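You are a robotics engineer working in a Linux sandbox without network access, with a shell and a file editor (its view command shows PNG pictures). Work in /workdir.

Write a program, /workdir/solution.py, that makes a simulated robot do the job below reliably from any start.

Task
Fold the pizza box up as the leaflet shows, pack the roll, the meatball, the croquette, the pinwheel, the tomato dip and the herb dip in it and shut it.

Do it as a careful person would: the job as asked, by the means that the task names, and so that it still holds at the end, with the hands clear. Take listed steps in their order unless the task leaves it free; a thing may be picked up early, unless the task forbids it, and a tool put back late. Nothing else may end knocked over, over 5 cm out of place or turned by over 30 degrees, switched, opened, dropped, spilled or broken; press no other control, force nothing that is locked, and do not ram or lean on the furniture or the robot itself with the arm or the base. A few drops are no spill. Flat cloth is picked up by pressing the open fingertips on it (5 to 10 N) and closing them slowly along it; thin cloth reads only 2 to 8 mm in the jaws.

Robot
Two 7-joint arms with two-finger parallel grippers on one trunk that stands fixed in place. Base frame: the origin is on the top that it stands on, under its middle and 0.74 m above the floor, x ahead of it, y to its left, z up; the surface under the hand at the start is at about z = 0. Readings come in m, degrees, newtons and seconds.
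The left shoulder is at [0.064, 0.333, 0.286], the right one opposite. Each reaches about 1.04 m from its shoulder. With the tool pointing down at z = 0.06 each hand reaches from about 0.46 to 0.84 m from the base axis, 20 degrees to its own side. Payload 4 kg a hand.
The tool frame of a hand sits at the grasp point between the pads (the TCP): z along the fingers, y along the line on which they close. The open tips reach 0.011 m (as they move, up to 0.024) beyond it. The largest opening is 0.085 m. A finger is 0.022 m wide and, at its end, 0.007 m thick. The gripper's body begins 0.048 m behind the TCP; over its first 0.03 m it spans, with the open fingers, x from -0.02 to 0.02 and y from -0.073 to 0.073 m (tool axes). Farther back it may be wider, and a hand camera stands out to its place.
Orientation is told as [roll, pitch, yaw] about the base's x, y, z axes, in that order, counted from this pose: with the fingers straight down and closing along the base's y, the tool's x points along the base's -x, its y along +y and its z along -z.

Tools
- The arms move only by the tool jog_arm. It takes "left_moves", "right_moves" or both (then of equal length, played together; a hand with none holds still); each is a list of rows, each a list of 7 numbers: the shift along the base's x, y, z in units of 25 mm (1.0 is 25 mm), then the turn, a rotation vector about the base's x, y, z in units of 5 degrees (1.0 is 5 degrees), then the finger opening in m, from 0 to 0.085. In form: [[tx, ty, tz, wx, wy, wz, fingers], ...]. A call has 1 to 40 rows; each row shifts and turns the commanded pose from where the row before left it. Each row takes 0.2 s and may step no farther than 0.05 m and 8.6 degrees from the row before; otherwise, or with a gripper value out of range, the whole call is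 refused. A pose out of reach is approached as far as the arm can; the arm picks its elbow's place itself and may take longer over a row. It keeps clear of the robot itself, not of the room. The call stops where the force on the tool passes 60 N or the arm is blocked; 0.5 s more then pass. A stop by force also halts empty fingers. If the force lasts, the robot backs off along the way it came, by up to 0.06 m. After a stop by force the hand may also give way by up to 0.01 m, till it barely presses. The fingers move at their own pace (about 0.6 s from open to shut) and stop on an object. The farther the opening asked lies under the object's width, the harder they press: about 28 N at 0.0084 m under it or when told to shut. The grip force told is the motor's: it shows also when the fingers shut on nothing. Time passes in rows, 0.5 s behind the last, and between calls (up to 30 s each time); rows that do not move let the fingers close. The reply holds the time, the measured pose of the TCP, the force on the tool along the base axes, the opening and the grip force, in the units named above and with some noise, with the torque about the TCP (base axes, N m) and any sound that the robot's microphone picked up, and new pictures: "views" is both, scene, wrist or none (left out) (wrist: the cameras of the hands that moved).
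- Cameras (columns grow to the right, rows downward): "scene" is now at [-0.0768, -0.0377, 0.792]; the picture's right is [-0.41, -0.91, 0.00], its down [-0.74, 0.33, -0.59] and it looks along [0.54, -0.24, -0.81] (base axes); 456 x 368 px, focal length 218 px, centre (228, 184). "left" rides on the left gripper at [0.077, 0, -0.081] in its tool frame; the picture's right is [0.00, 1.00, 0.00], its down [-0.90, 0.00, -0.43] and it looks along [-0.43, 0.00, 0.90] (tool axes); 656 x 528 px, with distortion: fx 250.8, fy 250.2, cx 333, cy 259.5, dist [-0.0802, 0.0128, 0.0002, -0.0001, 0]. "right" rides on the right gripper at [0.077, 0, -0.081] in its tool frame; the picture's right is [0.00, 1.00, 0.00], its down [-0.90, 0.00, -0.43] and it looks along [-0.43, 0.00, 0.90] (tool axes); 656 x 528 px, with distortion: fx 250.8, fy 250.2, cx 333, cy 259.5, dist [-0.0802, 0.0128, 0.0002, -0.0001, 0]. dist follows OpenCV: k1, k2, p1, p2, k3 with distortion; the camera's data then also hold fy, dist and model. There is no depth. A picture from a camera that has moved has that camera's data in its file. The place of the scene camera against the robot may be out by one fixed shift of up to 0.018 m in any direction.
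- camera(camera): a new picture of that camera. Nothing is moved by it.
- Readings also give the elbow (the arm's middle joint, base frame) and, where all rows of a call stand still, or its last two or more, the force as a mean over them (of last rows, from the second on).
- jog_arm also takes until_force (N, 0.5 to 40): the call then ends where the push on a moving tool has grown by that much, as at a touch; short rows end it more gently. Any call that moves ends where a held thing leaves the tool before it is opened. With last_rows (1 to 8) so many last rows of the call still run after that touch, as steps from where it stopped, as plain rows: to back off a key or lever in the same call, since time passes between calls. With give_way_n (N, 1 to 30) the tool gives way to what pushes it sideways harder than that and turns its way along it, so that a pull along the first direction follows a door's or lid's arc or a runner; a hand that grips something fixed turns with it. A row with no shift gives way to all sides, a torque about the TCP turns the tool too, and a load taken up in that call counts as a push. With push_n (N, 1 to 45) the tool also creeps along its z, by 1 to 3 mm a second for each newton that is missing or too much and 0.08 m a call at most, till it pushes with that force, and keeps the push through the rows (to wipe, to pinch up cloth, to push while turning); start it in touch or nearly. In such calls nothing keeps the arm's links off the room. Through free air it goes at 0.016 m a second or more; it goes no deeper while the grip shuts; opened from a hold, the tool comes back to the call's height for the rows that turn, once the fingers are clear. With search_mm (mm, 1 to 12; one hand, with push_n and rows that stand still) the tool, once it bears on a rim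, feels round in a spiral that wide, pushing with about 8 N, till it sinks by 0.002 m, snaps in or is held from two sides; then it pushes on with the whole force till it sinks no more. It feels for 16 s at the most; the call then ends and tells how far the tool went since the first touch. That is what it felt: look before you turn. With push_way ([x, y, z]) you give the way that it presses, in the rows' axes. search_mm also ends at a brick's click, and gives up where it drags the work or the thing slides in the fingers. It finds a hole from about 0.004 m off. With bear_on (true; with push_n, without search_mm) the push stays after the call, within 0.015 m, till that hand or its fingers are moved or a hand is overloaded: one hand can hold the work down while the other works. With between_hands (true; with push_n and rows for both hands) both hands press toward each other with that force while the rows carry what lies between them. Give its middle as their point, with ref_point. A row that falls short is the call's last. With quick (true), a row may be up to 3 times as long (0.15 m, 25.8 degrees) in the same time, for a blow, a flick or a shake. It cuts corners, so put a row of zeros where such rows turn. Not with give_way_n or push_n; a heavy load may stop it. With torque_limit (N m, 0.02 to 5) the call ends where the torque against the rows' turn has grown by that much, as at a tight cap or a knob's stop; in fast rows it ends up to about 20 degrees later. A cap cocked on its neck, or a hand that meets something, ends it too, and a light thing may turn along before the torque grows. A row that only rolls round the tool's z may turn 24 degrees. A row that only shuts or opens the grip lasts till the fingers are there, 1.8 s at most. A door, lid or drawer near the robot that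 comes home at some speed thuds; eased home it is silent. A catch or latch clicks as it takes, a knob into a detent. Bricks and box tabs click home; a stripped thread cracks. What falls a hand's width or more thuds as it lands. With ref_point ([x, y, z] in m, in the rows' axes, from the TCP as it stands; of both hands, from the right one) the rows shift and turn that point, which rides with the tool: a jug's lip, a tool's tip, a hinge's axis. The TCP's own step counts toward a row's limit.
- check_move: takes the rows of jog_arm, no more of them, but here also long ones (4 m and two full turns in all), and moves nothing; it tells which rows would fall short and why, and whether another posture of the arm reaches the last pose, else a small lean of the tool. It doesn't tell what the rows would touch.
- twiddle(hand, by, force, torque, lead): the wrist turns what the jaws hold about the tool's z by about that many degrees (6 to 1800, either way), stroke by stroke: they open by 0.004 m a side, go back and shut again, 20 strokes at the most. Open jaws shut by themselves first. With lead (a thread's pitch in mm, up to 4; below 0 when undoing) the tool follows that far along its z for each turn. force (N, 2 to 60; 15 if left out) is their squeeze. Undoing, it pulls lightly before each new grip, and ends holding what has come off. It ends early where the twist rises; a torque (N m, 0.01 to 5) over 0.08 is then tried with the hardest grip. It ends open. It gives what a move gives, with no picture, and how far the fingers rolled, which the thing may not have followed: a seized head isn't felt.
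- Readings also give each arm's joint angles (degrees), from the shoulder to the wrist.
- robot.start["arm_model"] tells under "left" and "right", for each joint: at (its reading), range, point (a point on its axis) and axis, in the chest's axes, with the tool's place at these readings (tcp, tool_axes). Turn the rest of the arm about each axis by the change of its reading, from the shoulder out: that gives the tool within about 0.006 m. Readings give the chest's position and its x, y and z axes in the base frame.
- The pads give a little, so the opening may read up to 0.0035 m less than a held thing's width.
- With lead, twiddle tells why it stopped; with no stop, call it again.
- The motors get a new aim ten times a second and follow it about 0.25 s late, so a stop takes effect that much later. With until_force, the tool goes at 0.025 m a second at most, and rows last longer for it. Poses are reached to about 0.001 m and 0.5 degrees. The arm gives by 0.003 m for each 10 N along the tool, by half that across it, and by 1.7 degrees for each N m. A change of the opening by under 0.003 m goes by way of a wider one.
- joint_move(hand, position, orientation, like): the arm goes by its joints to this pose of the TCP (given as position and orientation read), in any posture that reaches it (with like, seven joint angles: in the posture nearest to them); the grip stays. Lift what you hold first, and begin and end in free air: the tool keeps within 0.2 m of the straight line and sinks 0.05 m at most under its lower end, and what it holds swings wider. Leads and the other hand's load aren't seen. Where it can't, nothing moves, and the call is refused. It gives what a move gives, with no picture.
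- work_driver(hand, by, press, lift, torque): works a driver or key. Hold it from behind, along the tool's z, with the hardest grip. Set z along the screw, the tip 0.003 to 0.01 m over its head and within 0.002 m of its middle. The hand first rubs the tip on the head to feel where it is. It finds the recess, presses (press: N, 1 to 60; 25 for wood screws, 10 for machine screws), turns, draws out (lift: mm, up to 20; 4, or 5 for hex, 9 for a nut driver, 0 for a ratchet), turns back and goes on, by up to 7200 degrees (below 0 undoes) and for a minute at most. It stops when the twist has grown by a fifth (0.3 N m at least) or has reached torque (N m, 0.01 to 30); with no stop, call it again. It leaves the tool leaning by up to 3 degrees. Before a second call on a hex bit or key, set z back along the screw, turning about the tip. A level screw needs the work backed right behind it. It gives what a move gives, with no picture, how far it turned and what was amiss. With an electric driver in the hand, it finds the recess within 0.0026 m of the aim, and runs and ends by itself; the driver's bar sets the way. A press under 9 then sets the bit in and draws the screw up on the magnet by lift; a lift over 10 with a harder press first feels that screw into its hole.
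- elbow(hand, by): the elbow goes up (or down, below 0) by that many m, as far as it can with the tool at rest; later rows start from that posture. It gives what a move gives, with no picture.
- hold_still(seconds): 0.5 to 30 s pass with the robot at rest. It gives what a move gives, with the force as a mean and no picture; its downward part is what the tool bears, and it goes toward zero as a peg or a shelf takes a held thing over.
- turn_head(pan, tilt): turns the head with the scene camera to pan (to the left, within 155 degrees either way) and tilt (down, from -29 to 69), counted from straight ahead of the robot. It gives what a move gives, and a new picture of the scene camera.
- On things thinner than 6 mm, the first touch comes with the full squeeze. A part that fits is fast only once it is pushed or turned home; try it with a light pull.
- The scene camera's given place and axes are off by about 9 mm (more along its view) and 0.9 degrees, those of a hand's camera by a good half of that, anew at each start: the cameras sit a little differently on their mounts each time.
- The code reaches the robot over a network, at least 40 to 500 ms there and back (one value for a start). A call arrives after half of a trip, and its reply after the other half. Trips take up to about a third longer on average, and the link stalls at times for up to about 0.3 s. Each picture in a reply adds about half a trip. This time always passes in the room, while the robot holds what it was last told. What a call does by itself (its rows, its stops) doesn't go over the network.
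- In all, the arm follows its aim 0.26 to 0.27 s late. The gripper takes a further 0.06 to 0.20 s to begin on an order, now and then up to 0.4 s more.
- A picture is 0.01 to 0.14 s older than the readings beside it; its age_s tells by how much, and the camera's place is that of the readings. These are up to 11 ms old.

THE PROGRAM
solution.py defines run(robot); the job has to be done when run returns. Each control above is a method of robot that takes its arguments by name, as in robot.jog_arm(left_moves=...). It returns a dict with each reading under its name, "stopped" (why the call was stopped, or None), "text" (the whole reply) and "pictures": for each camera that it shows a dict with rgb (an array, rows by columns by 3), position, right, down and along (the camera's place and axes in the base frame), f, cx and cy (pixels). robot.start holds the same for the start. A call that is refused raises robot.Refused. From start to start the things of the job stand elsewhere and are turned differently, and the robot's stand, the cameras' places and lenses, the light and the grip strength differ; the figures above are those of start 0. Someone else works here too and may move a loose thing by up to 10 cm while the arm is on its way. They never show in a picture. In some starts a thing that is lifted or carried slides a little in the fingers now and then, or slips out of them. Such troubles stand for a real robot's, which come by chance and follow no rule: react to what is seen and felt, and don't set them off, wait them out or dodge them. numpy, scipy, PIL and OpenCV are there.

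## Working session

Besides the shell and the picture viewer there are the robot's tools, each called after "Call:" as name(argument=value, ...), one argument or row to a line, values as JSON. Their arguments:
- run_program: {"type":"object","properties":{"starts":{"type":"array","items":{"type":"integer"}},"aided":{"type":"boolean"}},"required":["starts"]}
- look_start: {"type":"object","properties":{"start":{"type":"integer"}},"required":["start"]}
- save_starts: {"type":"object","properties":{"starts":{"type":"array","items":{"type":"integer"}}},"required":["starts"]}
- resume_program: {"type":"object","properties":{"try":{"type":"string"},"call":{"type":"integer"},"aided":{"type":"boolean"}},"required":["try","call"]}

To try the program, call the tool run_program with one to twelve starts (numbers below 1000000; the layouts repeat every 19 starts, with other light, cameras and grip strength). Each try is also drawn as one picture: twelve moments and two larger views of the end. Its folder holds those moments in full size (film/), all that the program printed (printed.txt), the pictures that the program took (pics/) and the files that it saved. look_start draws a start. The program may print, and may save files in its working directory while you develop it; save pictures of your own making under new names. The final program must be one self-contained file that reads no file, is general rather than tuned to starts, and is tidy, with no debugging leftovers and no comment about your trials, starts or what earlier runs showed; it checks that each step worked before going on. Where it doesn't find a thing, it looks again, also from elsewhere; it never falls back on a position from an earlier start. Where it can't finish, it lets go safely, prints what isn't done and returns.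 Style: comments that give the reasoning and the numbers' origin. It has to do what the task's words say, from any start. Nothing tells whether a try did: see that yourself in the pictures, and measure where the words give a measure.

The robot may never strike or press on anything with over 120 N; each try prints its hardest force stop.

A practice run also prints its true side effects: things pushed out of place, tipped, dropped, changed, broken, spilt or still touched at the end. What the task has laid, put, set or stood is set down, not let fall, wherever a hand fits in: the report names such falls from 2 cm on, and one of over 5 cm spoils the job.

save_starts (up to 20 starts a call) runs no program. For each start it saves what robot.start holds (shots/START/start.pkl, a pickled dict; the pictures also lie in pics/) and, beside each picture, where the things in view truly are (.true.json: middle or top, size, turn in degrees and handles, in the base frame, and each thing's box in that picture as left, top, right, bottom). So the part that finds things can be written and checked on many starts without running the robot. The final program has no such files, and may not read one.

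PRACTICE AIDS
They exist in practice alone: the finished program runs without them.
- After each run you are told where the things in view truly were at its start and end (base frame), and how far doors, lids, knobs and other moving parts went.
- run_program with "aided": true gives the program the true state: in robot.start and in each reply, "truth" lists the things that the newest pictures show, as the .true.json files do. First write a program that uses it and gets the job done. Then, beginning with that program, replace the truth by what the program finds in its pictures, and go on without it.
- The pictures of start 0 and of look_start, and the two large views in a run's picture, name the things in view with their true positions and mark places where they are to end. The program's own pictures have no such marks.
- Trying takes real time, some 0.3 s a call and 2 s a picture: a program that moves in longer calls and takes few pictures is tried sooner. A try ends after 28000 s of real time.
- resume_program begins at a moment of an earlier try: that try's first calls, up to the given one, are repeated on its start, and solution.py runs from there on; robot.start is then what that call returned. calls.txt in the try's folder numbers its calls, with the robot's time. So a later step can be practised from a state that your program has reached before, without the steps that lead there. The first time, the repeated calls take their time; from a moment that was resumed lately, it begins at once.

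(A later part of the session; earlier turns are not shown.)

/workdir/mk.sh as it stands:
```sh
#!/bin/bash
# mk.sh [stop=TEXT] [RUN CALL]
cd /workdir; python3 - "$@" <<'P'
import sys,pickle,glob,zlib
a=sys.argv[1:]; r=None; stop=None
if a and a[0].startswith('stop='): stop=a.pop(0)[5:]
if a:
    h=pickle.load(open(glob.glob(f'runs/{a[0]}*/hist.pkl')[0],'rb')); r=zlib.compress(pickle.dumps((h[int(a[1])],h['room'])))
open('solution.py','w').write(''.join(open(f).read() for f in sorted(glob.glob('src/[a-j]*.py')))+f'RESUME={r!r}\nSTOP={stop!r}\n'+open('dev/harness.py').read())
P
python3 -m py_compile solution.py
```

Call:
run_program(
  starts=[17,14,8],
  aided=true,
)

```text
start 17: the program ran to its end; ended at 760 s after 355 calls; force stops 0; side effects: pizza box lid is still touched; picture: runs/053_start17/film.png
truly, at the start (base frame, m): pizza box middle [0.24, -0.305, 0.002], turned 121.0 degrees; roll middle [0.348, -0.679, 0.019], turned -20.0 degrees; pizza box inside top [0.238, -0.306, 0.003], turned 121.0 degrees; meatball middle [0.367, -0.609, 0.019], turned -20.0 degrees; croquette middle [0.271, -0.658, 0.017], turned -20.0 degrees; pinwheel middle [0.29, -0.588, 0.014], turned -20.0 degrees; tomato dip middle [0.362, -0.007, 0.015], turned 10.0 degrees; herb dip middle [0.12, -0.059, 0.015], turned 151.0 degrees; baking tray middle [0.319, -0.633, 0.006], turned 75.0 degrees; pizza box leaflet middle [-0.071, -0.66, 0.133], turned 105.0 degrees; pizza box left lid wing middle [0.131, -0.495, 0.002], turned to 0.0 degrees (shut 90.0, open 0.0); pin wheel middle [0.3, 0.11, 0.006], turned -79.0 degrees; pizza box left back ear middle [0.217, -0.454, 0.002], turned to 0.0 degrees (shut 90.0, open 0.0); pizza box inner wall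 middle [0.363, -0.232, 0.002], turned to 0.0 degrees (shut 90.0, open 0.0); pin wheel middle [0.3, 0.2, 0.006], turned -90.0 degrees; pizza box wall top middle [0.343, -0.243, 0.002], turned to -0.0 degrees (shut 90.0, open 0.0)
truly, at the end (base frame, m): pizza box middle [0.363, -0.139, 0.002], turned 170.0 degrees; roll middle [0.348, -0.679, 0.019], turned -20.0 degrees; pizza box inside top [0.363, -0.141, 0.003], turned 170.0 degrees; meatball middle [0.367, -0.609, 0.019], turned -20.0 degrees; croquette middle [0.271, -0.658, 0.017], turned -20.0 degrees; pinwheel middle [0.29, -0.588, 0.014], turned -20.0 degrees; tomato dip middle [0.359, 0.61, 0.015], turned 29.0 degrees; herb dip middle [-0.131, -0.12, 0.015], turned -178.0 degrees; pizza box lid middle [0.331, -0.324, 0.001], turned to 0.1 degrees (shut 90.0, open 0.0); pizza box right lid wing middle [0.225, -0.309, 0.002], turned to 0.5 degrees (shut 90.0, open 0.0); pizza box lid flap middle [0.316, -0.41, 0.001], turned to 0.2 degrees (shut 90.0, open 0.0); pizza box back wall middle [0.347, -0.234, 0.002], turned to -0.1 degrees (shut 90.0, open 0.0); pizza box left lid wing middle [0.436, -0.345, 0.002], turned to 0.1 degrees (shut 90.0, open 0.0); pizza box left back ear middle [0.424, -0.229, 0.022], turned to 76.8 degrees (shut 90.0, open 0.0); pizza box right side middle [0.267, -0.122, 0.022], turned to 85.5 degrees (shut 90.0, open 0.0); baking tray middle [0.319, -0.633, 0.006], turned 75.0 degrees
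truly, parts that move: pizza box left lid wing turns from 90 (shut) to 0 (open) degrees: 0 at the start, 0 to 0.2 on the way, 0.1 at the end; pizza box left back ear turns from 90 (shut) to 0 (open) degrees: 0 at the start, -74.6 to 77 on the way, 76.8 at the end; pizza box inner wall turns from 90 (shut) to 0 (open) degrees: 0 at the start, 0 to 126.7 on the way, 70 at the end; pizza box wall top turns from 90 (shut) to 0 (open) degrees: -0 at the start, -0 to 57.3 on the way, 27.8 at the end; pizza box left side turns from 90 (shut) to 0 (open) degrees: 0 at the start, 0 to 159.6 on the way, 88.6 at the end; pizza box left front ear turns from 90 (shut) to 0 (open) degrees: 0 at the start, -74.6 to 89.9 on the way, 85.5 at the end; pizza box front wall turns from 90 (shut) to 0 (open) degrees: -0 at the start, -0.3 to 90.8 on the way, 49.3 at the end; pizza box right front ear turns from 90 (shut) to 0 (open) degrees: 0 at the start, -69.7 to 86.1 on the way, 82.9 at the end
Trying again: the hand met nothing to press on
Trying again: the hand met nothing to press on
Trying again: the hand met nothing to press on

start 14: the program ran to its end; ended at 1020 s after 480 calls; force stops 1, the hardest at 60 N; side effects: pizza box lid is still touched; picture: runs/053_start14/film.png
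truly, at the start (base frame, m): pizza box middle [0.275, 0.352, 0.002], turned -95.0 degrees; roll middle [0.127, 0.751, 0.019], turned 108.0 degrees; pizza box inside top [0.277, 0.352, 0.003], turned -95.0 degrees; meatball middle [0.06, 0.723, 0.019], turned 108.0 degrees; croquette middle [0.157, 0.677, 0.017], turned 108.0 degrees; pinwheel middle [0.091, 0.649, 0.014], turned 108.0 degrees; tomato dip middle [0.079, 0.134, 0.015], turned -36.0 degrees; herb dip middle [0.253, 0.109, 0.015], turned -15.0 degrees; pin wheel middle [0.28, -0.01, 0.006], turned 145.0 degrees; pizza box left back ear middle [0.381, 0.46, 0.002], turned to 0.0 degrees (shut 90.0, open 0.0); pin wheel middle [0.28, -0.1, 0.006], turned 134.0 degrees; pizza box left lid wing middle [0.475, 0.442, 0.002], turned to 0.0 degrees (shut 90.0, open 0.0); pin wheel middle [0.19, -0.01, 0.006], turned 123.0 degrees; pizza box left side middle [0.286, 0.469, 0.002], turned to 0.0 degrees (shut 90.0, open 0.0); pizza box leaflet middle [0.415, 0.743, 0.133], turned -71.0 degrees; pizza box back wall middle [0.372, 0.344, 0.002], turned to -0.0 degrees (shut 90.0, open 0.0)
truly, at the end (base frame, m): pizza box middle [0.355, 0.149, 0.002], turned -28.0 degrees; roll middle [0.127, 0.751, 0.019], turned 108.0 degrees; pizza box inside top [0.356, 0.151, 0.003], turned -28.0 degrees; meatball middle [0.06, 0.723, 0.019], turned 108.0 degrees; croquette middle [0.157, 0.677, 0.017], turned 108.0 degrees; pinwheel middle [0.091, 0.649, 0.014], turned 108.0 degrees; tomato dip middle [0.04, 0.519, 0.015], turned 94.0 degrees; herb dip middle [0.309, -0.188, 0.015], turned -25.0 degrees; pizza box lid middle [0.443, 0.316, 0.001], turned to 0.2 degrees (shut 90.0, open 0.0); pizza box back wall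 middle [0.4, 0.235, 0.001], turned to -0.2 degrees (shut 90.0, open 0.0); pizza box left back ear middle [0.323, 0.254, 0.025], turned to 79.0 degrees (shut 90.0, open 0.0); pizza box right back ear middle [0.458, 0.183, 0.023], turned to 78.6 degrees (shut 90.0, open 0.0); pizza box left lid wing middle [0.351, 0.367, 0.009], turned to 30.3 degrees (shut 90.0, open 0.0); pizza box right lid wing middle [0.538, 0.269, 0.007], turned to 23.6 degrees (shut 90.0, open 0.0); pizza box lid flap middle [0.483, 0.393, 0.002], turned to 0.3 degrees (shut 90.0, open 0.0); pizza box left side middle [0.267, 0.195, 0.021], turned to 81.2 degrees (shut 90.0, open 0.0)
truly, parts that move: pizza box left back ear turns from 90 (shut) to 0 (open) degrees: 0 at the start, -69.2 to 79.6 on the way, 79 at the end; pizza box left lid wing turns from 90 (shut) to 0 (open) degrees: 0 at the start, 0 to 62.9 on the way, 30.3 at the end; pizza box left side turns from 90 (shut) to 0 (open) degrees: 0 at the start, 0 to 158 on the way, 81.2 at the end; pizza box back wall turns from 90 (shut) to 0 (open) degrees: -0 at the start, -0.2 to 5.6 on the way, -0.2 at the end; pizza box lid turns from 90 (shut) to 0 (open) degrees: 0 at the start, -0.1 to 0.2 on the way, 0.2 at the end; pizza box front wall turns from 90 (shut) to 0 (open) degrees: -0 at the start, -0.3 to 90.9 on the way, 46.4 at the end; pizza box left front ear turns from 90 (shut) to 0 (open) degrees: 0 at the start, -69.3 to 87.9 on the way, 80.3 at the end; pizza box right back ear turns from 90 (shut) to 0 (open) degrees: 0 at the start, -71.3 to 79.2 on the way, 78.6 at the end
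Trying again: the inner wall did not come up against the front wall
Trying again: a move was stopped: stopped in row 1 (left hand): the force on the tool passed its limit at 60 N (the readings are from after the stop); the commanded pose is now the measured one
Trying again: the box is not where it was
Trying again: the hand met nothing to press on
Trying again: the hand met nothing to press on
Trying again: the hand met nothing to press on

start 8: the program ran to its end; ended at 691 s after 269 calls; force stops 0; side effects: none; picture: runs/053_start8/film.png
truly, at the start (base frame, m): pizza box middle [0.193, 0.066, 0.002], turned 74.0 degrees; roll middle [0.234, -0.247, 0.019], turned -4.0 degrees; pizza box inside top [0.191, 0.066, 0.003], turned 74.0 degrees; meatball middle [0.232, -0.175, 0.019], turned -4.0 degrees; croquette middle [0.154, -0.248, 0.017], turned -4.0 degrees; pinwheel middle [0.152, -0.176, 0.014], turned -4.0 degrees; tomato dip middle [0.186, 0.311, 0.015], turned 104.0 degrees; herb dip middle [0.231, 0.407, 0.015], turned 86.0 degrees; pizza box right front ear middle [0.319, 0.152, 0.002], turned to 0.0 degrees (shut 90.0, open 0.0); pizza box inner wall middle [0.331, 0.027, 0.002], turned to -0.0 degrees (shut 90.0, open 0.0); pizza box wall top middle [0.309, 0.034, 0.002], turned to -0.0 degrees (shut 90.0, open 0.0); pizza box left front ear middle [0.256, -0.073, 0.002], turned to 0.0 degrees (shut 90.0, open 0.0); pizza box right side middle [0.224, 0.178, 0.002], turned to 0.0 degrees (shut 90.0, open 0.0); pizza box front wall middle [0.286, 0.04, 0.002], turned to -0.0 degrees (shut 90.0, open 0.0); baking tray middle [0.193, -0.212, 0.006], turned 91.0 degrees; pizza box right back ear middle [0.132,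 0.204, 0.002], turned to 0.0 degrees (shut 90.0, open 0.0)
truly, at the end (base frame, m): pizza box middle [0.256, 0.068, 0.002], turned 21.0 degrees; roll middle [0.234, -0.247, 0.019], turned -4.0 degrees; pizza box inside top [0.255, 0.07, 0.003], turned 21.0 degrees; meatball middle [0.232, -0.175, 0.019], turned -4.0 degrees; croquette middle [0.154, -0.248, 0.017], turned -4.0 degrees; pinwheel middle [0.152, -0.176, 0.014], turned -4.0 degrees; herb dip middle [-0.098, 0.401, 0.015], turned -93.0 degrees; pizza box left side middle [0.164, 0.034, 0.022], turned to 86.3 degrees (shut 90.0, open 0.0); pizza box right side middle [0.35, 0.104, 0.021], turned to 78.2 degrees (shut 90.0, open 0.0); pizza box right front ear middle [0.355, 0.023, 0.026], turned to 79.2 degrees (shut 90.0, open 0.0); pizza box left front ear middle [0.215, -0.03, 0.023], turned to 79.3 degrees (shut 90.0, open 0.0); pizza box right back ear middle [0.302, 0.168, 0.026], turned to 80.3 degrees (shut 90.0, open 0.0); pizza box front wall middle [0.29, -0.022, 0.002], turned to 0.0 degrees (shut 90.0, open 0.0); pizza box left back ear middle [0.158, 0.114, 0.023], turned to 79.2 degrees (shut 90.0, open 0.0); pizza box wall top middle [0.299, -0.044, 0.002], turned to -0.0 degrees (shut 90.0, open 0.0); pizza box back wall middle [0.221, 0.159, 0.002], turned to 0.0 degrees (shut 90.0, open 0.0)
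truly, parts that move: pizza box right front ear turns from 90 (shut) to 0 (open) degrees: 0 at the start, -72.2 to 79.4 on the way, 79.2 at the end; pizza box inner wall turns from 90 (shut) to 0 (open) degrees: -0 at the start, -0 to -0 on the way, -0 at the end; pizza box wall top turns from 90 (shut) to 0 (open) degrees: -0 at the start, -0 to -0 on the way, -0 at the end; pizza box left front ear turns from 90 (shut) to 0 (open) degrees: 0 at the start, -68.4 to 79.5 on the way, 79.3 at the end; pizza box right side turns from 90 (shut) to 0 (open) degrees: 0 at the start, 0 to 158.9 on the way, 78.2 at the end; pizza box front wall turns from 90 (shut) to 0 (open) degrees: -0 at the start, -0 to 0.1 on the way, 0 at the end; pizza box right back ear turns from 90 (shut) to 0 (open) degrees: 0 at the start, -72.2 to 80.4 on the way, 80.3 at the end; pizza box left side turns from 90 (shut) to 0 (open) degrees: 0 at the start, 0 to 158.2 on the way, 86.3 at the end
Trying again: a move was stopped: stopped (left hand): the held thing left the tool; the commanded pose is now the measured one
Trying again: no free way for the left arm
Trying again: no free way for the left arm
Trying again: no free way for the left arm
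```

```bash
cd /workdir && sed -i 's#runs/${1}_\*/log.txt#runs/${1/_/_start}/log.txt#' lg && sed -i "s#glob.glob(f'runs/{a\[0\]}\*/hist.pkl')\[0\]#'runs/'+a[0].replace('_','_start')+'/hist.pkl'#" mk.sh && wc -l src/* | tail -11 | tr '\n' ' '; ./lg 053_17 | cut -c1-150
```

```text
  134 src/a_geometry.py   240 src/b_arms.py   104 src/c_box.py   268 src/d_sight.py    68 src/e_things.py   108 src/f_room.py   256 src/g_steps.py   160 src/h_plan.py   296 src/i_worker.py   292 src/j_job.py  1926 total T#30 rol(347,-680)e1.9 mea(366,-609)e0.9 cro(270,-659)e1.4y5 pin(287,-591)e4.0 her(120,-59)e0.3 tom(362,-8)e1.4
T#30 rol(347,-680)e1.9 mea(366,-609)e0.9 cro(270,-659)e1.5y4 pin(287,-591)e4.0
== survey at call 30
PLAN 36s (238,-306,121) 1 | (358,-126,169) 11 | (318,-126,-161) 3 | (358,-66,133) 9
T#33 her(121,-59)e0.8
!#43 186s lower r[348.9 221.6 13.3] w48.8 F[-0.3 -0.4 0.1] stopped in row 11 (right hand): the force on the tool changed by as much as was asked; the 
T#48 tom(362,-8)e1.3
!#56 217s lower l[727.2 -571.3 13.] w48.9 F[0.2 0.3 -0.4] stopped in row 12 (left hand): the force on the tool changed by as much as was asked; the co
== cleared at call 58
L#65 (238,-307,120.6) met0.97 err[-0.7 0.4] 0.0
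L#75 (238,-307,120.6) met0.96 err[-0.3 1.1] -0.0
-#76 254s prise l[154.8 -0.6 -0.] w0.0 F[2.1 0.6 3.4] 
-#77 255s prise l[147.7 -1.1 0.3] w0.0 F[10.6 -1. 4.8] 
-#78 257s prise l[147.7 -1.1 0.3] w0.0 F[14.5 -1.5 6.8] 
-#79 260s prise l[128.6 -0.7 33.4] w0.0 F[16.7 -4. 16.1] 
L#83 (238,-307,120.7) met0.94 err[0.2 0.8] -0.2 RS=24(26)
-#84 267s push_up l[83.2 0.1 20.3] w0.0 F[11.4 -3.1 11.1] 
-#85 269s fold_side l[81.3 0.4 17.8] w0.0 F[10.3 -1.4 12.3] 
-#86 270s fold_side l[78.8 0.4 13.3] w0.0 F[5.7 -1. 11.1] 
L#91 (238,-308,120.6) met0.96 err[-0.2 1.1] -0.3 RS=86(85) RFE=-34(-33) RBE=-33(-33)
== fold up the right side at call 91
L#97 (239,-308,120.6) met0.98 err[-0.7 0.7] -0.3
L#105 (358,-128,168.3) met0.96 err[-0.5 2.] -0.2
== moved at call 105
L#110 (359,-128,168.4) met0.98 err[-0.5 1.7] -0.2
L#120 (359,-130,168.7) met0.96 err[0.3 1.5] 0.0
-#122 339s prise r[-147.5 0.5 0.9] w0.0 F[-6.6 1.8 0.6] 
-#123 341s prise r[-147.3 0.7 3.1] w0.0 F[-14.9 1. -1.1] 
-#124 343s prise r[-129.1 0.7 34.] w0.0 F[-10.5 4.9 7.3] 
L#128 (359,-132,168.8) met0.95 err[-0.2 2.4] -0.2 LS=26(27)
-#129 351s push_up r[-82.7 0.4 21.9] w0.0 F[-5. 2.1 12.1] 
-#130 353s fold_side r[-81. 0.1 19.] w0.0 F[-1.3 3.2 16.1] 
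-#131 354s fold_side r[-79.9 -0.1 15.2] w0.0 F[-0.3 2.1 15.8] 
-#132 356s fold_side r[-78.6 -0.4 12.2] w0.0 F[0.1 2. 15.8] 
L#137 (359,-132,169.0) met0.96 err[-0. 1.5] -0.0 LS=89(89) LFE=-36(-36) LBE=-37(-36) RW=-6(0)
== fold up the left side at call 137
L#142 (358,-131,169.0) met0.97 err[-0. 1.6] 0.1
L#150 (359,-130,168.8) met0.95 err[0.6 -0.4] -0.2
L#156 (359,-131,168.9) met0.95 err[0.4 0.2] 0.0 LS=80(79) LFE=78(79)
== fold in the left front ear at call 156
L#160 (355,-132,169.9) met0.89 err[5.2 1.4] 0.9 LS=73(79) RFE=-26(-32)
L#166 (354,-133,170.0) met0.88 err[5.5 1.9] 0.9 LS=74(81) LBE=80(77) RS=91(85) RFE=-25(-32)
== fold in the left back ear at call 166
L#171 (359,-133,169.2) met0.97 err[0.1 1.5] 0.2 LS=81(81) RS=84(85) RFE=-31(-32)
L#179 (359,-132,169.1) met0.92 err[-0.3 1.2] -0.1
L#185 (360,-132,169.1) met0.96 err[-0.2 1.3] -0.1 RS=80(82) RFE=78(80)
== fold in the right front ear at call 185
L#190 (359,-132,169.0) met0.97 err[0.1 1.6] -0.3
L#197 (359,-133,169.1) met0.95 err[0.7 2.2] -0.1 RW=3(0)
L#203 (360,-132,169.0) met0.98 err[0. 1.7] -0.1 RS=80(82) RBE=82(80)
== fold in the right back ear at call 203
L#213 (358,-131,169.2) met0.96 err[1.3 0.2] 0.0
L#220 (359,-131,169.2) met0.93 err[1.2 0.4] 0.1
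L#225 (359,-131,169.1) met0.92 err[1.2 0.] 0.1 LS=87(89)
== straighten the left side at call 225
L#231 (359,-132,168.8) met0.96 err[0.6 0.9] -0.2 IW=-5(-0) RW=-2
L#240 (360,-132,169.0) met0.96 err[0.1 1.8] -0.2
L#245 (359,-132,169.0) met0.91 err[0.7 1.8] -0.2 RS=86(86)
== straighten the right side at call 245
L#253 (360,-133,169.0) met0.96 err[0.4 2.] -0.2
L#260 (360,-132,169.0) met0.97 err[-0.1 1.4] -0.2
-#261 552s prise l[-1.9 -181.2 0.1] w0.1 F[0.3 -0.6 2.4] 
-#262 554s prise l[-0.5 -175.2 -0.1] w0.1 F[-1.8 -10.8 4.9] 
-#263 556s prise l[-0.3 -175. -0.1] w0.1 F[-0.4 -14.5 5.2] 
-#264 560s prise l[1.4 -155. 34.2] w0.1 F[5.3 -13.6 13.6] 
L#273 (360,-134,170.0) met0.98 err[-0.1 1.3] 0.1 WT=25(5) IW=-2(19)
L#279 (360,-134,169.9) met0.98 err[0.3 1.6] -0.3 FW=32(35) WT=21(6) IW=13(20)
== raise the front wall at call 279
L#286 (360,-133,169.9) met0.98 err[0.2 1.2] -0.2 WT=19(6) IW=11(20)
L#293 (361,-133,170.0) met0.99 err[-0.1 1.7] -0.0 FW=46(48) WT=32(20) IW=31(44)
-#294 618s lock_front l[0.2 -67.1 35.9] w38.9 F[3.8 -5.1 10.9] 
-#295 621s lock_front l[0. -77.3 11.] w12.5 F[-3.1 0.1 -5.] 
-#296 623s lock_front l[0.3 -78.8 9.9] w9.2 F[0.3 -5.5 2.5] 
L#305 (360,-131,169.9) met0.88 err[0.2 1.7] 0.0 FW=94(49) WT=79(28) IW=94(70) LFE=78(86)
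== roll the front wall over and lock it at call 305
L#311 (359,-131,170.1) met0.90 err[1. 1.] 0.0 IW=94(70) RFE=84(83)
FAILED #316 start the crease of the left wing : the hand met nothing to press on
L#320 (360,-134,170.1) met0.92 err[0.3 1.] -0.0 LFE=83
PLAN 20s (360,-134,170) 1 | (280,-234,-22) 5 | (360,-54,122) 8
L#324 (360,-134,170.1) met0.92 err[0.3 1.] 0.0 FW=100 LFE=89
FAILED #329 start the crease of the left wing : the hand met nothing to press on
L#333 (361,-136,170.1) met0.93 err[0.8 1.1] -0.0
PLAN 20s (361,-136,170) 1 | (281,-236,-22) 5 | (361,-16,176) 8
L#337 (361,-136,170.1) met0.91 err[0.9 0.9] -0.0
FAILED #342 start the crease of the left wing : the hand met nothing to press on
L#346 (362,-138,170.1) met0.92 err[0.7 0.9] 0.3
PLAN 20s (362,-138,170) 1 | (262,-238,-22) 5 | (362,-58,122) 8
L#350 (361,-138,170.1) met0.91 err[0.8 1.] 0.3 RBE=76
FAILED #355 start the crease of the left wing : the hand met nothing to press on
EXC Failed('the hand met nothing to press on') ['work:1912', 'g:2005', 'do:1922', 'loosen:1731', 'push_up:1712', 'begin:1672', 'bear_on:1504', 'press:
END 760s cpu 119 mem 355
```

```bash
cd /workdir && ./lg 053_17 312 316 all | cut -c1-150; ./lg 053_17 66 70 all | cut -c1-150; echo; ./lg 053_8 30 70 | cut -c1-170;  ./lg 053_8 245 400 all | cut -c1-170 | head -24; echo;  ./lg 053_14 | grep -v '^L' | sed -n '1,9p;/straighten the right/,$p' | cut -c1-140 | head -60
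```

```text
.#312 649s bear_on l[44.1 198.5 8.1] w0.0 F[-0.1 -0.1 0.] 
.#313 651s press l[44.8 199.5 4.4] w0.0 F[1.6 -3.8 13.8] 
.#314 652s press l[44.2 200.5 4.2] w0.0 F[4.5 -9.1 21.6] 
.#315 654s press l[44. 200.7 4.1] w0.0 F[5.6 -11.6 33.3] 
.#316 656s press l[43.1 201.9 4.2] w0.0 F[6.6 -13.5 37.4] 
FAILED #316 start the crease of the left wing : the hand met nothing to press on
.#66 237s bear_on r[-28.5 -0.4 14.3] w0.0 F[0.5 0.5 0.] 
.#67 239s press r[-28.7 -0.5 8.6] w0.0 F[-2.1 -1.2 25.8] 
.#68 241s press r[-28.7 -0.5 8.6] w0.0 F[-0.7 -0.2 41.9] 
.#69 242s approach l[726.9 -572.2 89.9] w0.0 F[0.1 -1.4 0.4] 
.#70 243s approach l[711.4 -551.2 111.9] JM[-42 24 0 112 0 44 71]

T#30 rol(233,-248)e1.7 mea(233,-176)e1.5 cro(154,-249)e1.1y-1 pin(153,-178)e1.9 her(232,406)e1.3 tom(187,310)e1.6
T#30 rol(233,-248)e1.7 mea(233,-176)e1.5 cro(154,-249)e1.1y-1 pin(153,-178)e1.8
== survey at call 30
PLAN 36s (191,66,74) 1 | (251,106,26) 9 | (231,226,-166) 6 | (251,26,170) 8
T#33 her(234,408)e3.3
!#39 172s approach l[380.5 173. 115.3] JM[-61 12 -1 134 4 51 6] stopped (left hand): the held thing left the tool; the commanded pose is now the measured one
FAILED #39 cleared : a move was stopped: stopped (left hand): the held thing left the tool; the commanded pose is now the measured one
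L#42 (192,66,74.7) met0.98 err[-0.3 -0.8] 0.7
PLAN 34s (192,66,75) 1 | (252,66,21) 10 | (252,206,-171) 5 | (252,46,-3) 8
T#45 her(267,479)e5.1
T#47 her(271,485)e9.3
!#57 235s lower l[253.2 370.9 15.5] w41.3 F[-0.2 -0.3 0.3] stopped in row 12 (left hand): the force on the tool changed by as much as was asked; the commanded pose now li
T#62 tom(187,311)e0.8
.#245 616s press r[40.2 -19.5 4.2] w0.0 F[-5.7 -2.2 18.4] 
.#246 618s press r[40.4 -19.5 4.] w0.0 F[-7.9 -6.1 34.] 
.#247 620s press r[40.4 -19.3 3.9] w0.0 F[-10.1 -8.5 42.] 
.#248 621s approach l[-184.5 61.3 159.2] JM[87 5 -3 127 1 48 -1]
#249 REFUSED joint_move it found no way there; nothing moved
.#250 630s approach l[-123.6 -19. 108.5] w0.0 F[0.2 0.3 0.6] 
.#251 632s approach l[-131.4 -29.8 75.1] JM[78 24 0 122 4 34 -102]
L#254 (255,70,21.0) met0.96 err[-0. -0.1] 0.0
.#255 638s straighten l[-122.1 -29. 21.8] w0.0 F[-0.1 -0.1 0.5] 
.#256 640s rise l[-122.8 -30.3 76.1] w0.0 F[0.5 -0.2 -1.] 
L#259 (256,70,21.0) met0.96 err[0.1 -0.3] 0.4 LS=86(86)
== straighten the left side at call 259
.#260 644s rise r[38.1 -21.1 74.8] w0.0 F[0.1 0.2 0.9] 
FAILED #260 straighten the right side : no free way for the left arm
L#263 (255,70,20.9) met0.98 err[0.1 -0.3] -0.1 RW=-5
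PLAN 21s (255,70,21) 4 | (235,210,-165) 5 | (235,30,171) 8
FAILED #263 straighten the right side : no free way for the left arm
L#266 (255,70,20.9) met0.97 err[0.1 -0.3] -0.1
PLAN 20s (255,70,21) 4 | (235,210,-165) 5 | (255,-10,165) 8
FAILED #266 straighten the right side : no free way for the left arm
L#269 (255,70,20.9) met0.98 err[0.1 -0.3] -0.1
PLAN 20s (255,70,21) 4 | (235,210,-165) 5 | (255,-10,165) 8
FAILED #269 straighten the right side : no free way for the left arm
EXC Failed('no free way for the left arm') ['work:1912', 'g:2005', 'do:1922', 'straighten:1744', 'begin:1672', 'bear_on:1501', 'approach:1483', 'make_way:1476', 'travel:3

T#32 rol(128,751)e1.2 mea(60,724)e0.9 cro(158,677)e1.2y1 pin(94,649)e2.9 her(253,111)e1.6 tom(80,134)e0.7
T#32 rol(128,751)e1.2 mea(60,724)e0.8 cro(158,677)e1.2y0 pin(94,649)e2.8
== survey at call 32
PLAN 39s (277,352,-95) 1 | (397,252,37) 9 | (477,292,157) 3 | (417,152,25) 11
T#35 her(254,109)e1.1
!#43 184s lower l[537.5 80.7 13.3] w48.6 F[-1. -0.3 0.9] stopped in row 12 (left hand): the force on the tool changed by as much as was aske
T#50 tom(81,134)e1.5
!#58 219s lower l[-145. -251.3 15.8] w48.9 F[0.4 0.2 0.4] stopped in row 13 (left hand): the force on the tool changed by as much as was ask
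== cleared at call 60
== straighten the right side at call 233
-#248 528s prise r[-0. -181.4 0.1] w0.3 F[-1.2 0.4 2.9] 
-#249 530s prise r[0.2 -173.6 -0.] w0.3 F[0.3 -6. 2.5] 
-#250 531s prise r[0.1 -173.6 -0.] w0.3 F[-0.7 -9.8 3.1] 
-#251 532s prise r[0. -173.4 -0.] w0.3 F[-1.8 -12.7 4.] 
-#252 534s prise r[0. -173.3 0.1] w0.3 F[-3.4 -13.7 5.3] 
-#253 538s prise r[0.3 -149.3 36.4] w0.3 F[-6. -11. 14.] 
== raise the front wall at call 268
-#283 600s lock_front r[1.7 -66.2 35.5] w39.4 F[-3.1 -3.8 7.7] 
-#284 604s lock_front r[2. -66.2 27.] w38.2 F[-0.2 4.4 8.3] 
-#285 606s lock_front r[2.5 -66.4 26.] w38.2 F[-7.4 3.3 18.7] 
-#286 611s lock_front r[0.1 -69.3 39.5] w37.6 F[5.4 3.1 -12.9] 
FAILED #286 roll the front wall over and lock it : the inner wall did not come up against the front wall
!#287 612s let_go r[-1. -70.4 36.] w58.4 F[0.4 -1.5 1.5] stopped in row 1 (left hand): the force on the tool passed its limit at 60 N (the r
PLAN 19s (400,267,35) 1 | (420,327,173) 3 | (440,167,29) 11
-#312 675s lock_front r[-0.1 -66.2 36.] w38.0 F[-3.2 -4. 8.] 
-#313 679s lock_front r[0.1 -74.8 14.1] w9.6 F[3.2 -0.5 -5.1] 
-#314 681s lock_front r[0. -75.1 13.9] w9.1 F[-1.6 -3.5 5.5] 
== roll the front wall over and lock it at call 323
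-#332 724s move_box l[-1.4 -73.4 20.] w9.6 F[-1.9 2.5 14.2] 
-#333 732s move_box l[108.7 76.3 23.1] w8.2 F[2.1 -3.1 13.5] 
-#334 734s move_box l[103.7 92.6 23.2] w8.2 F[1.7 -1.6 17.] 
FAILED #344 moved : the box is not where it was
PLAN 18s (451,241,176) 2 | (351,141,-28) 3 | (431,141,62) 9
-#363 811s prise r[-140.8 181.8 0.2] w0.0 F[0.7 -1.4 2.1] 
-#364 813s prise r[-134.4 182.6 0.2] w0.0 F[-8. -1.5 0.3] 
-#365 814s prise r[-134.4 182.6 1.] w0.0 F[-14.2 -2.8 1.8] 
-#366 816s prise r[-134.3 182.7 1.6] w0.0 F[-14.9 -2.3 0.1] 
-#367 817s prise r[-134.1 182.9 2.7] w0.0 F[-17. -3.5 -1.2] 
-#368 820s prise r[-118.4 184.2 27.7] w0.0 F[-11.5 0.7 7.8] 
-#373 826s push_up r[-118. 184. 18.5] w0.0 F[-4.5 0.1 -2.5] 
== start the crease of the left wing at call 378
-#397 864s prise r[142.2 182.6 0.1] w0.0 F[0.2 0. 4.6] 
-#398 866s prise r[134.5 184.2 -0.1] w0.0 F[8.6 2.3 7.3] 
-#399 868s prise r[132.7 184.2 -0.2] w0.0 F[11.6 2.7 7.3] 
-#400 869s prise r[131.5 184.1 -0.3] w0.0 F[12.7 1.1 6.5] 
-#401 870s prise r[130.8 184.3 -0.2] w0.0 F[12.9 3.2 7.1] 
-#402 872s prise r[130.4 184.2 -0.2] w0.0 F[13.3 3.4 7.] 
-#403 875s prise r[116.3 184.5 22.8] w0.0 F[14.4 3.7 6.7] 
-#408 880s push_up r[122.5 183.3 18.2] w0.0 F[10. 3. 2.9] 
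== start the crease of the right wing at call 413
== moved at call 431
FAILED #441 start the crease of the flap : the hand met nothing to press on
PLAN 10s (353,144,-28) 3 | (433,144,62) 9
FAILED #454 start the crease of the flap : the hand met nothing to press on
PLAN 10s (353,145,-28) 3 | (433,145,62) 9
FAILED #467 start the crease of the flap : the hand met nothing to press on
PLAN 10s (355,147,-28) 3 | (435,107,68) 9
FAILED #480 start the crease of the flap : the hand met nothing to press on
EXC Failed('the hand met nothing to press on') ['work:1912', 'g:2005', 'do:1922', 'loosen:1731', 'push_up:1712', 'begin:1672', 'bear_on:1504
END 1020s cpu 153 mem 359
```

```bash
cd /workdir && ls && wc -l src/* && cat mk.sh lg
```

```text
__pycache__
data
dev
g.py
geo.py
k0.py
last.py
lg
maps.py
mk.sh
off.py
old
pics
runs
shots
solution.py
src
start0
t1.py
t10.py
t11.py
t12.py
t13.py
t2.py
t3.py
t4.py
t5.py
t6.py
t7.py
t8.py
t9.py
tab.py
vo.py
  134 src/a_geometry.py
  240 src/b_arms.py
  104 src/c_box.py
  268 src/d_sight.py
   68 src/e_things.py
  108 src/f_room.py
  256 src/g_steps.py
  160 src/h_plan.py
  296 src/i_worker.py
  292 src/j_job.py
 1926 total
#!/bin/bash
# mk.sh [stop=TEXT] [RUN CALL]
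cd /workdir; python3 - "$@" <<'P'
import sys,pickle,glob,zlib
a=sys.argv[1:]; r=None; stop=None
if a and a[0].startswith('stop='): stop=a.pop(0)[5:]
if a:
    h=pickle.load(open('runs/'+a[0].replace('_','_start')+'/hist.pkl','rb')); r=zlib.compress(pickle.dumps((h[int(a[1])],h['room'])))
open('solution.py','w').write(''.join(open(f).read() for f in sorted(glob.glob('src/[a-j]*.py')))+f'RESUME={r!r}\nSTOP={stop!r}\n'+open('dev/harness.py').read())
P
python3 -m py_compile solution.py
#!/bin/bash
# lg RUN [from [to]] : log without quiet lines; lg -s RUNS.. : summary
cd /workdir
if [ "$1" = -s ]; then shift; for r in "$@"; do for d in runs/${r}_*; do echo "## $(basename $d): $(grep -c '^== ' $d/log.txt) marks; $(grep '^== ' $d/log.txt | tail -1)"; grep -E '^(FAILED|EXC|DONE|END)|REFUSED' $d/log.txt | cut -c1-200; done; done; exit; fi
awk -v a=${2:-0} -v b=${3:-99999} -v all=$4 '{if(match($0,/#[0-9]+/))n=substr($0,RSTART+1,RLENGTH-1)+0; if(n>=a&&n<=b&&(all!=""||substr($0,1,1)!="."))print}' runs/${1/_/_start}/log.txt | sed 's/  */ /g; s/\[ /[/g; s/ \]/]/g' | cut -c1-230
```

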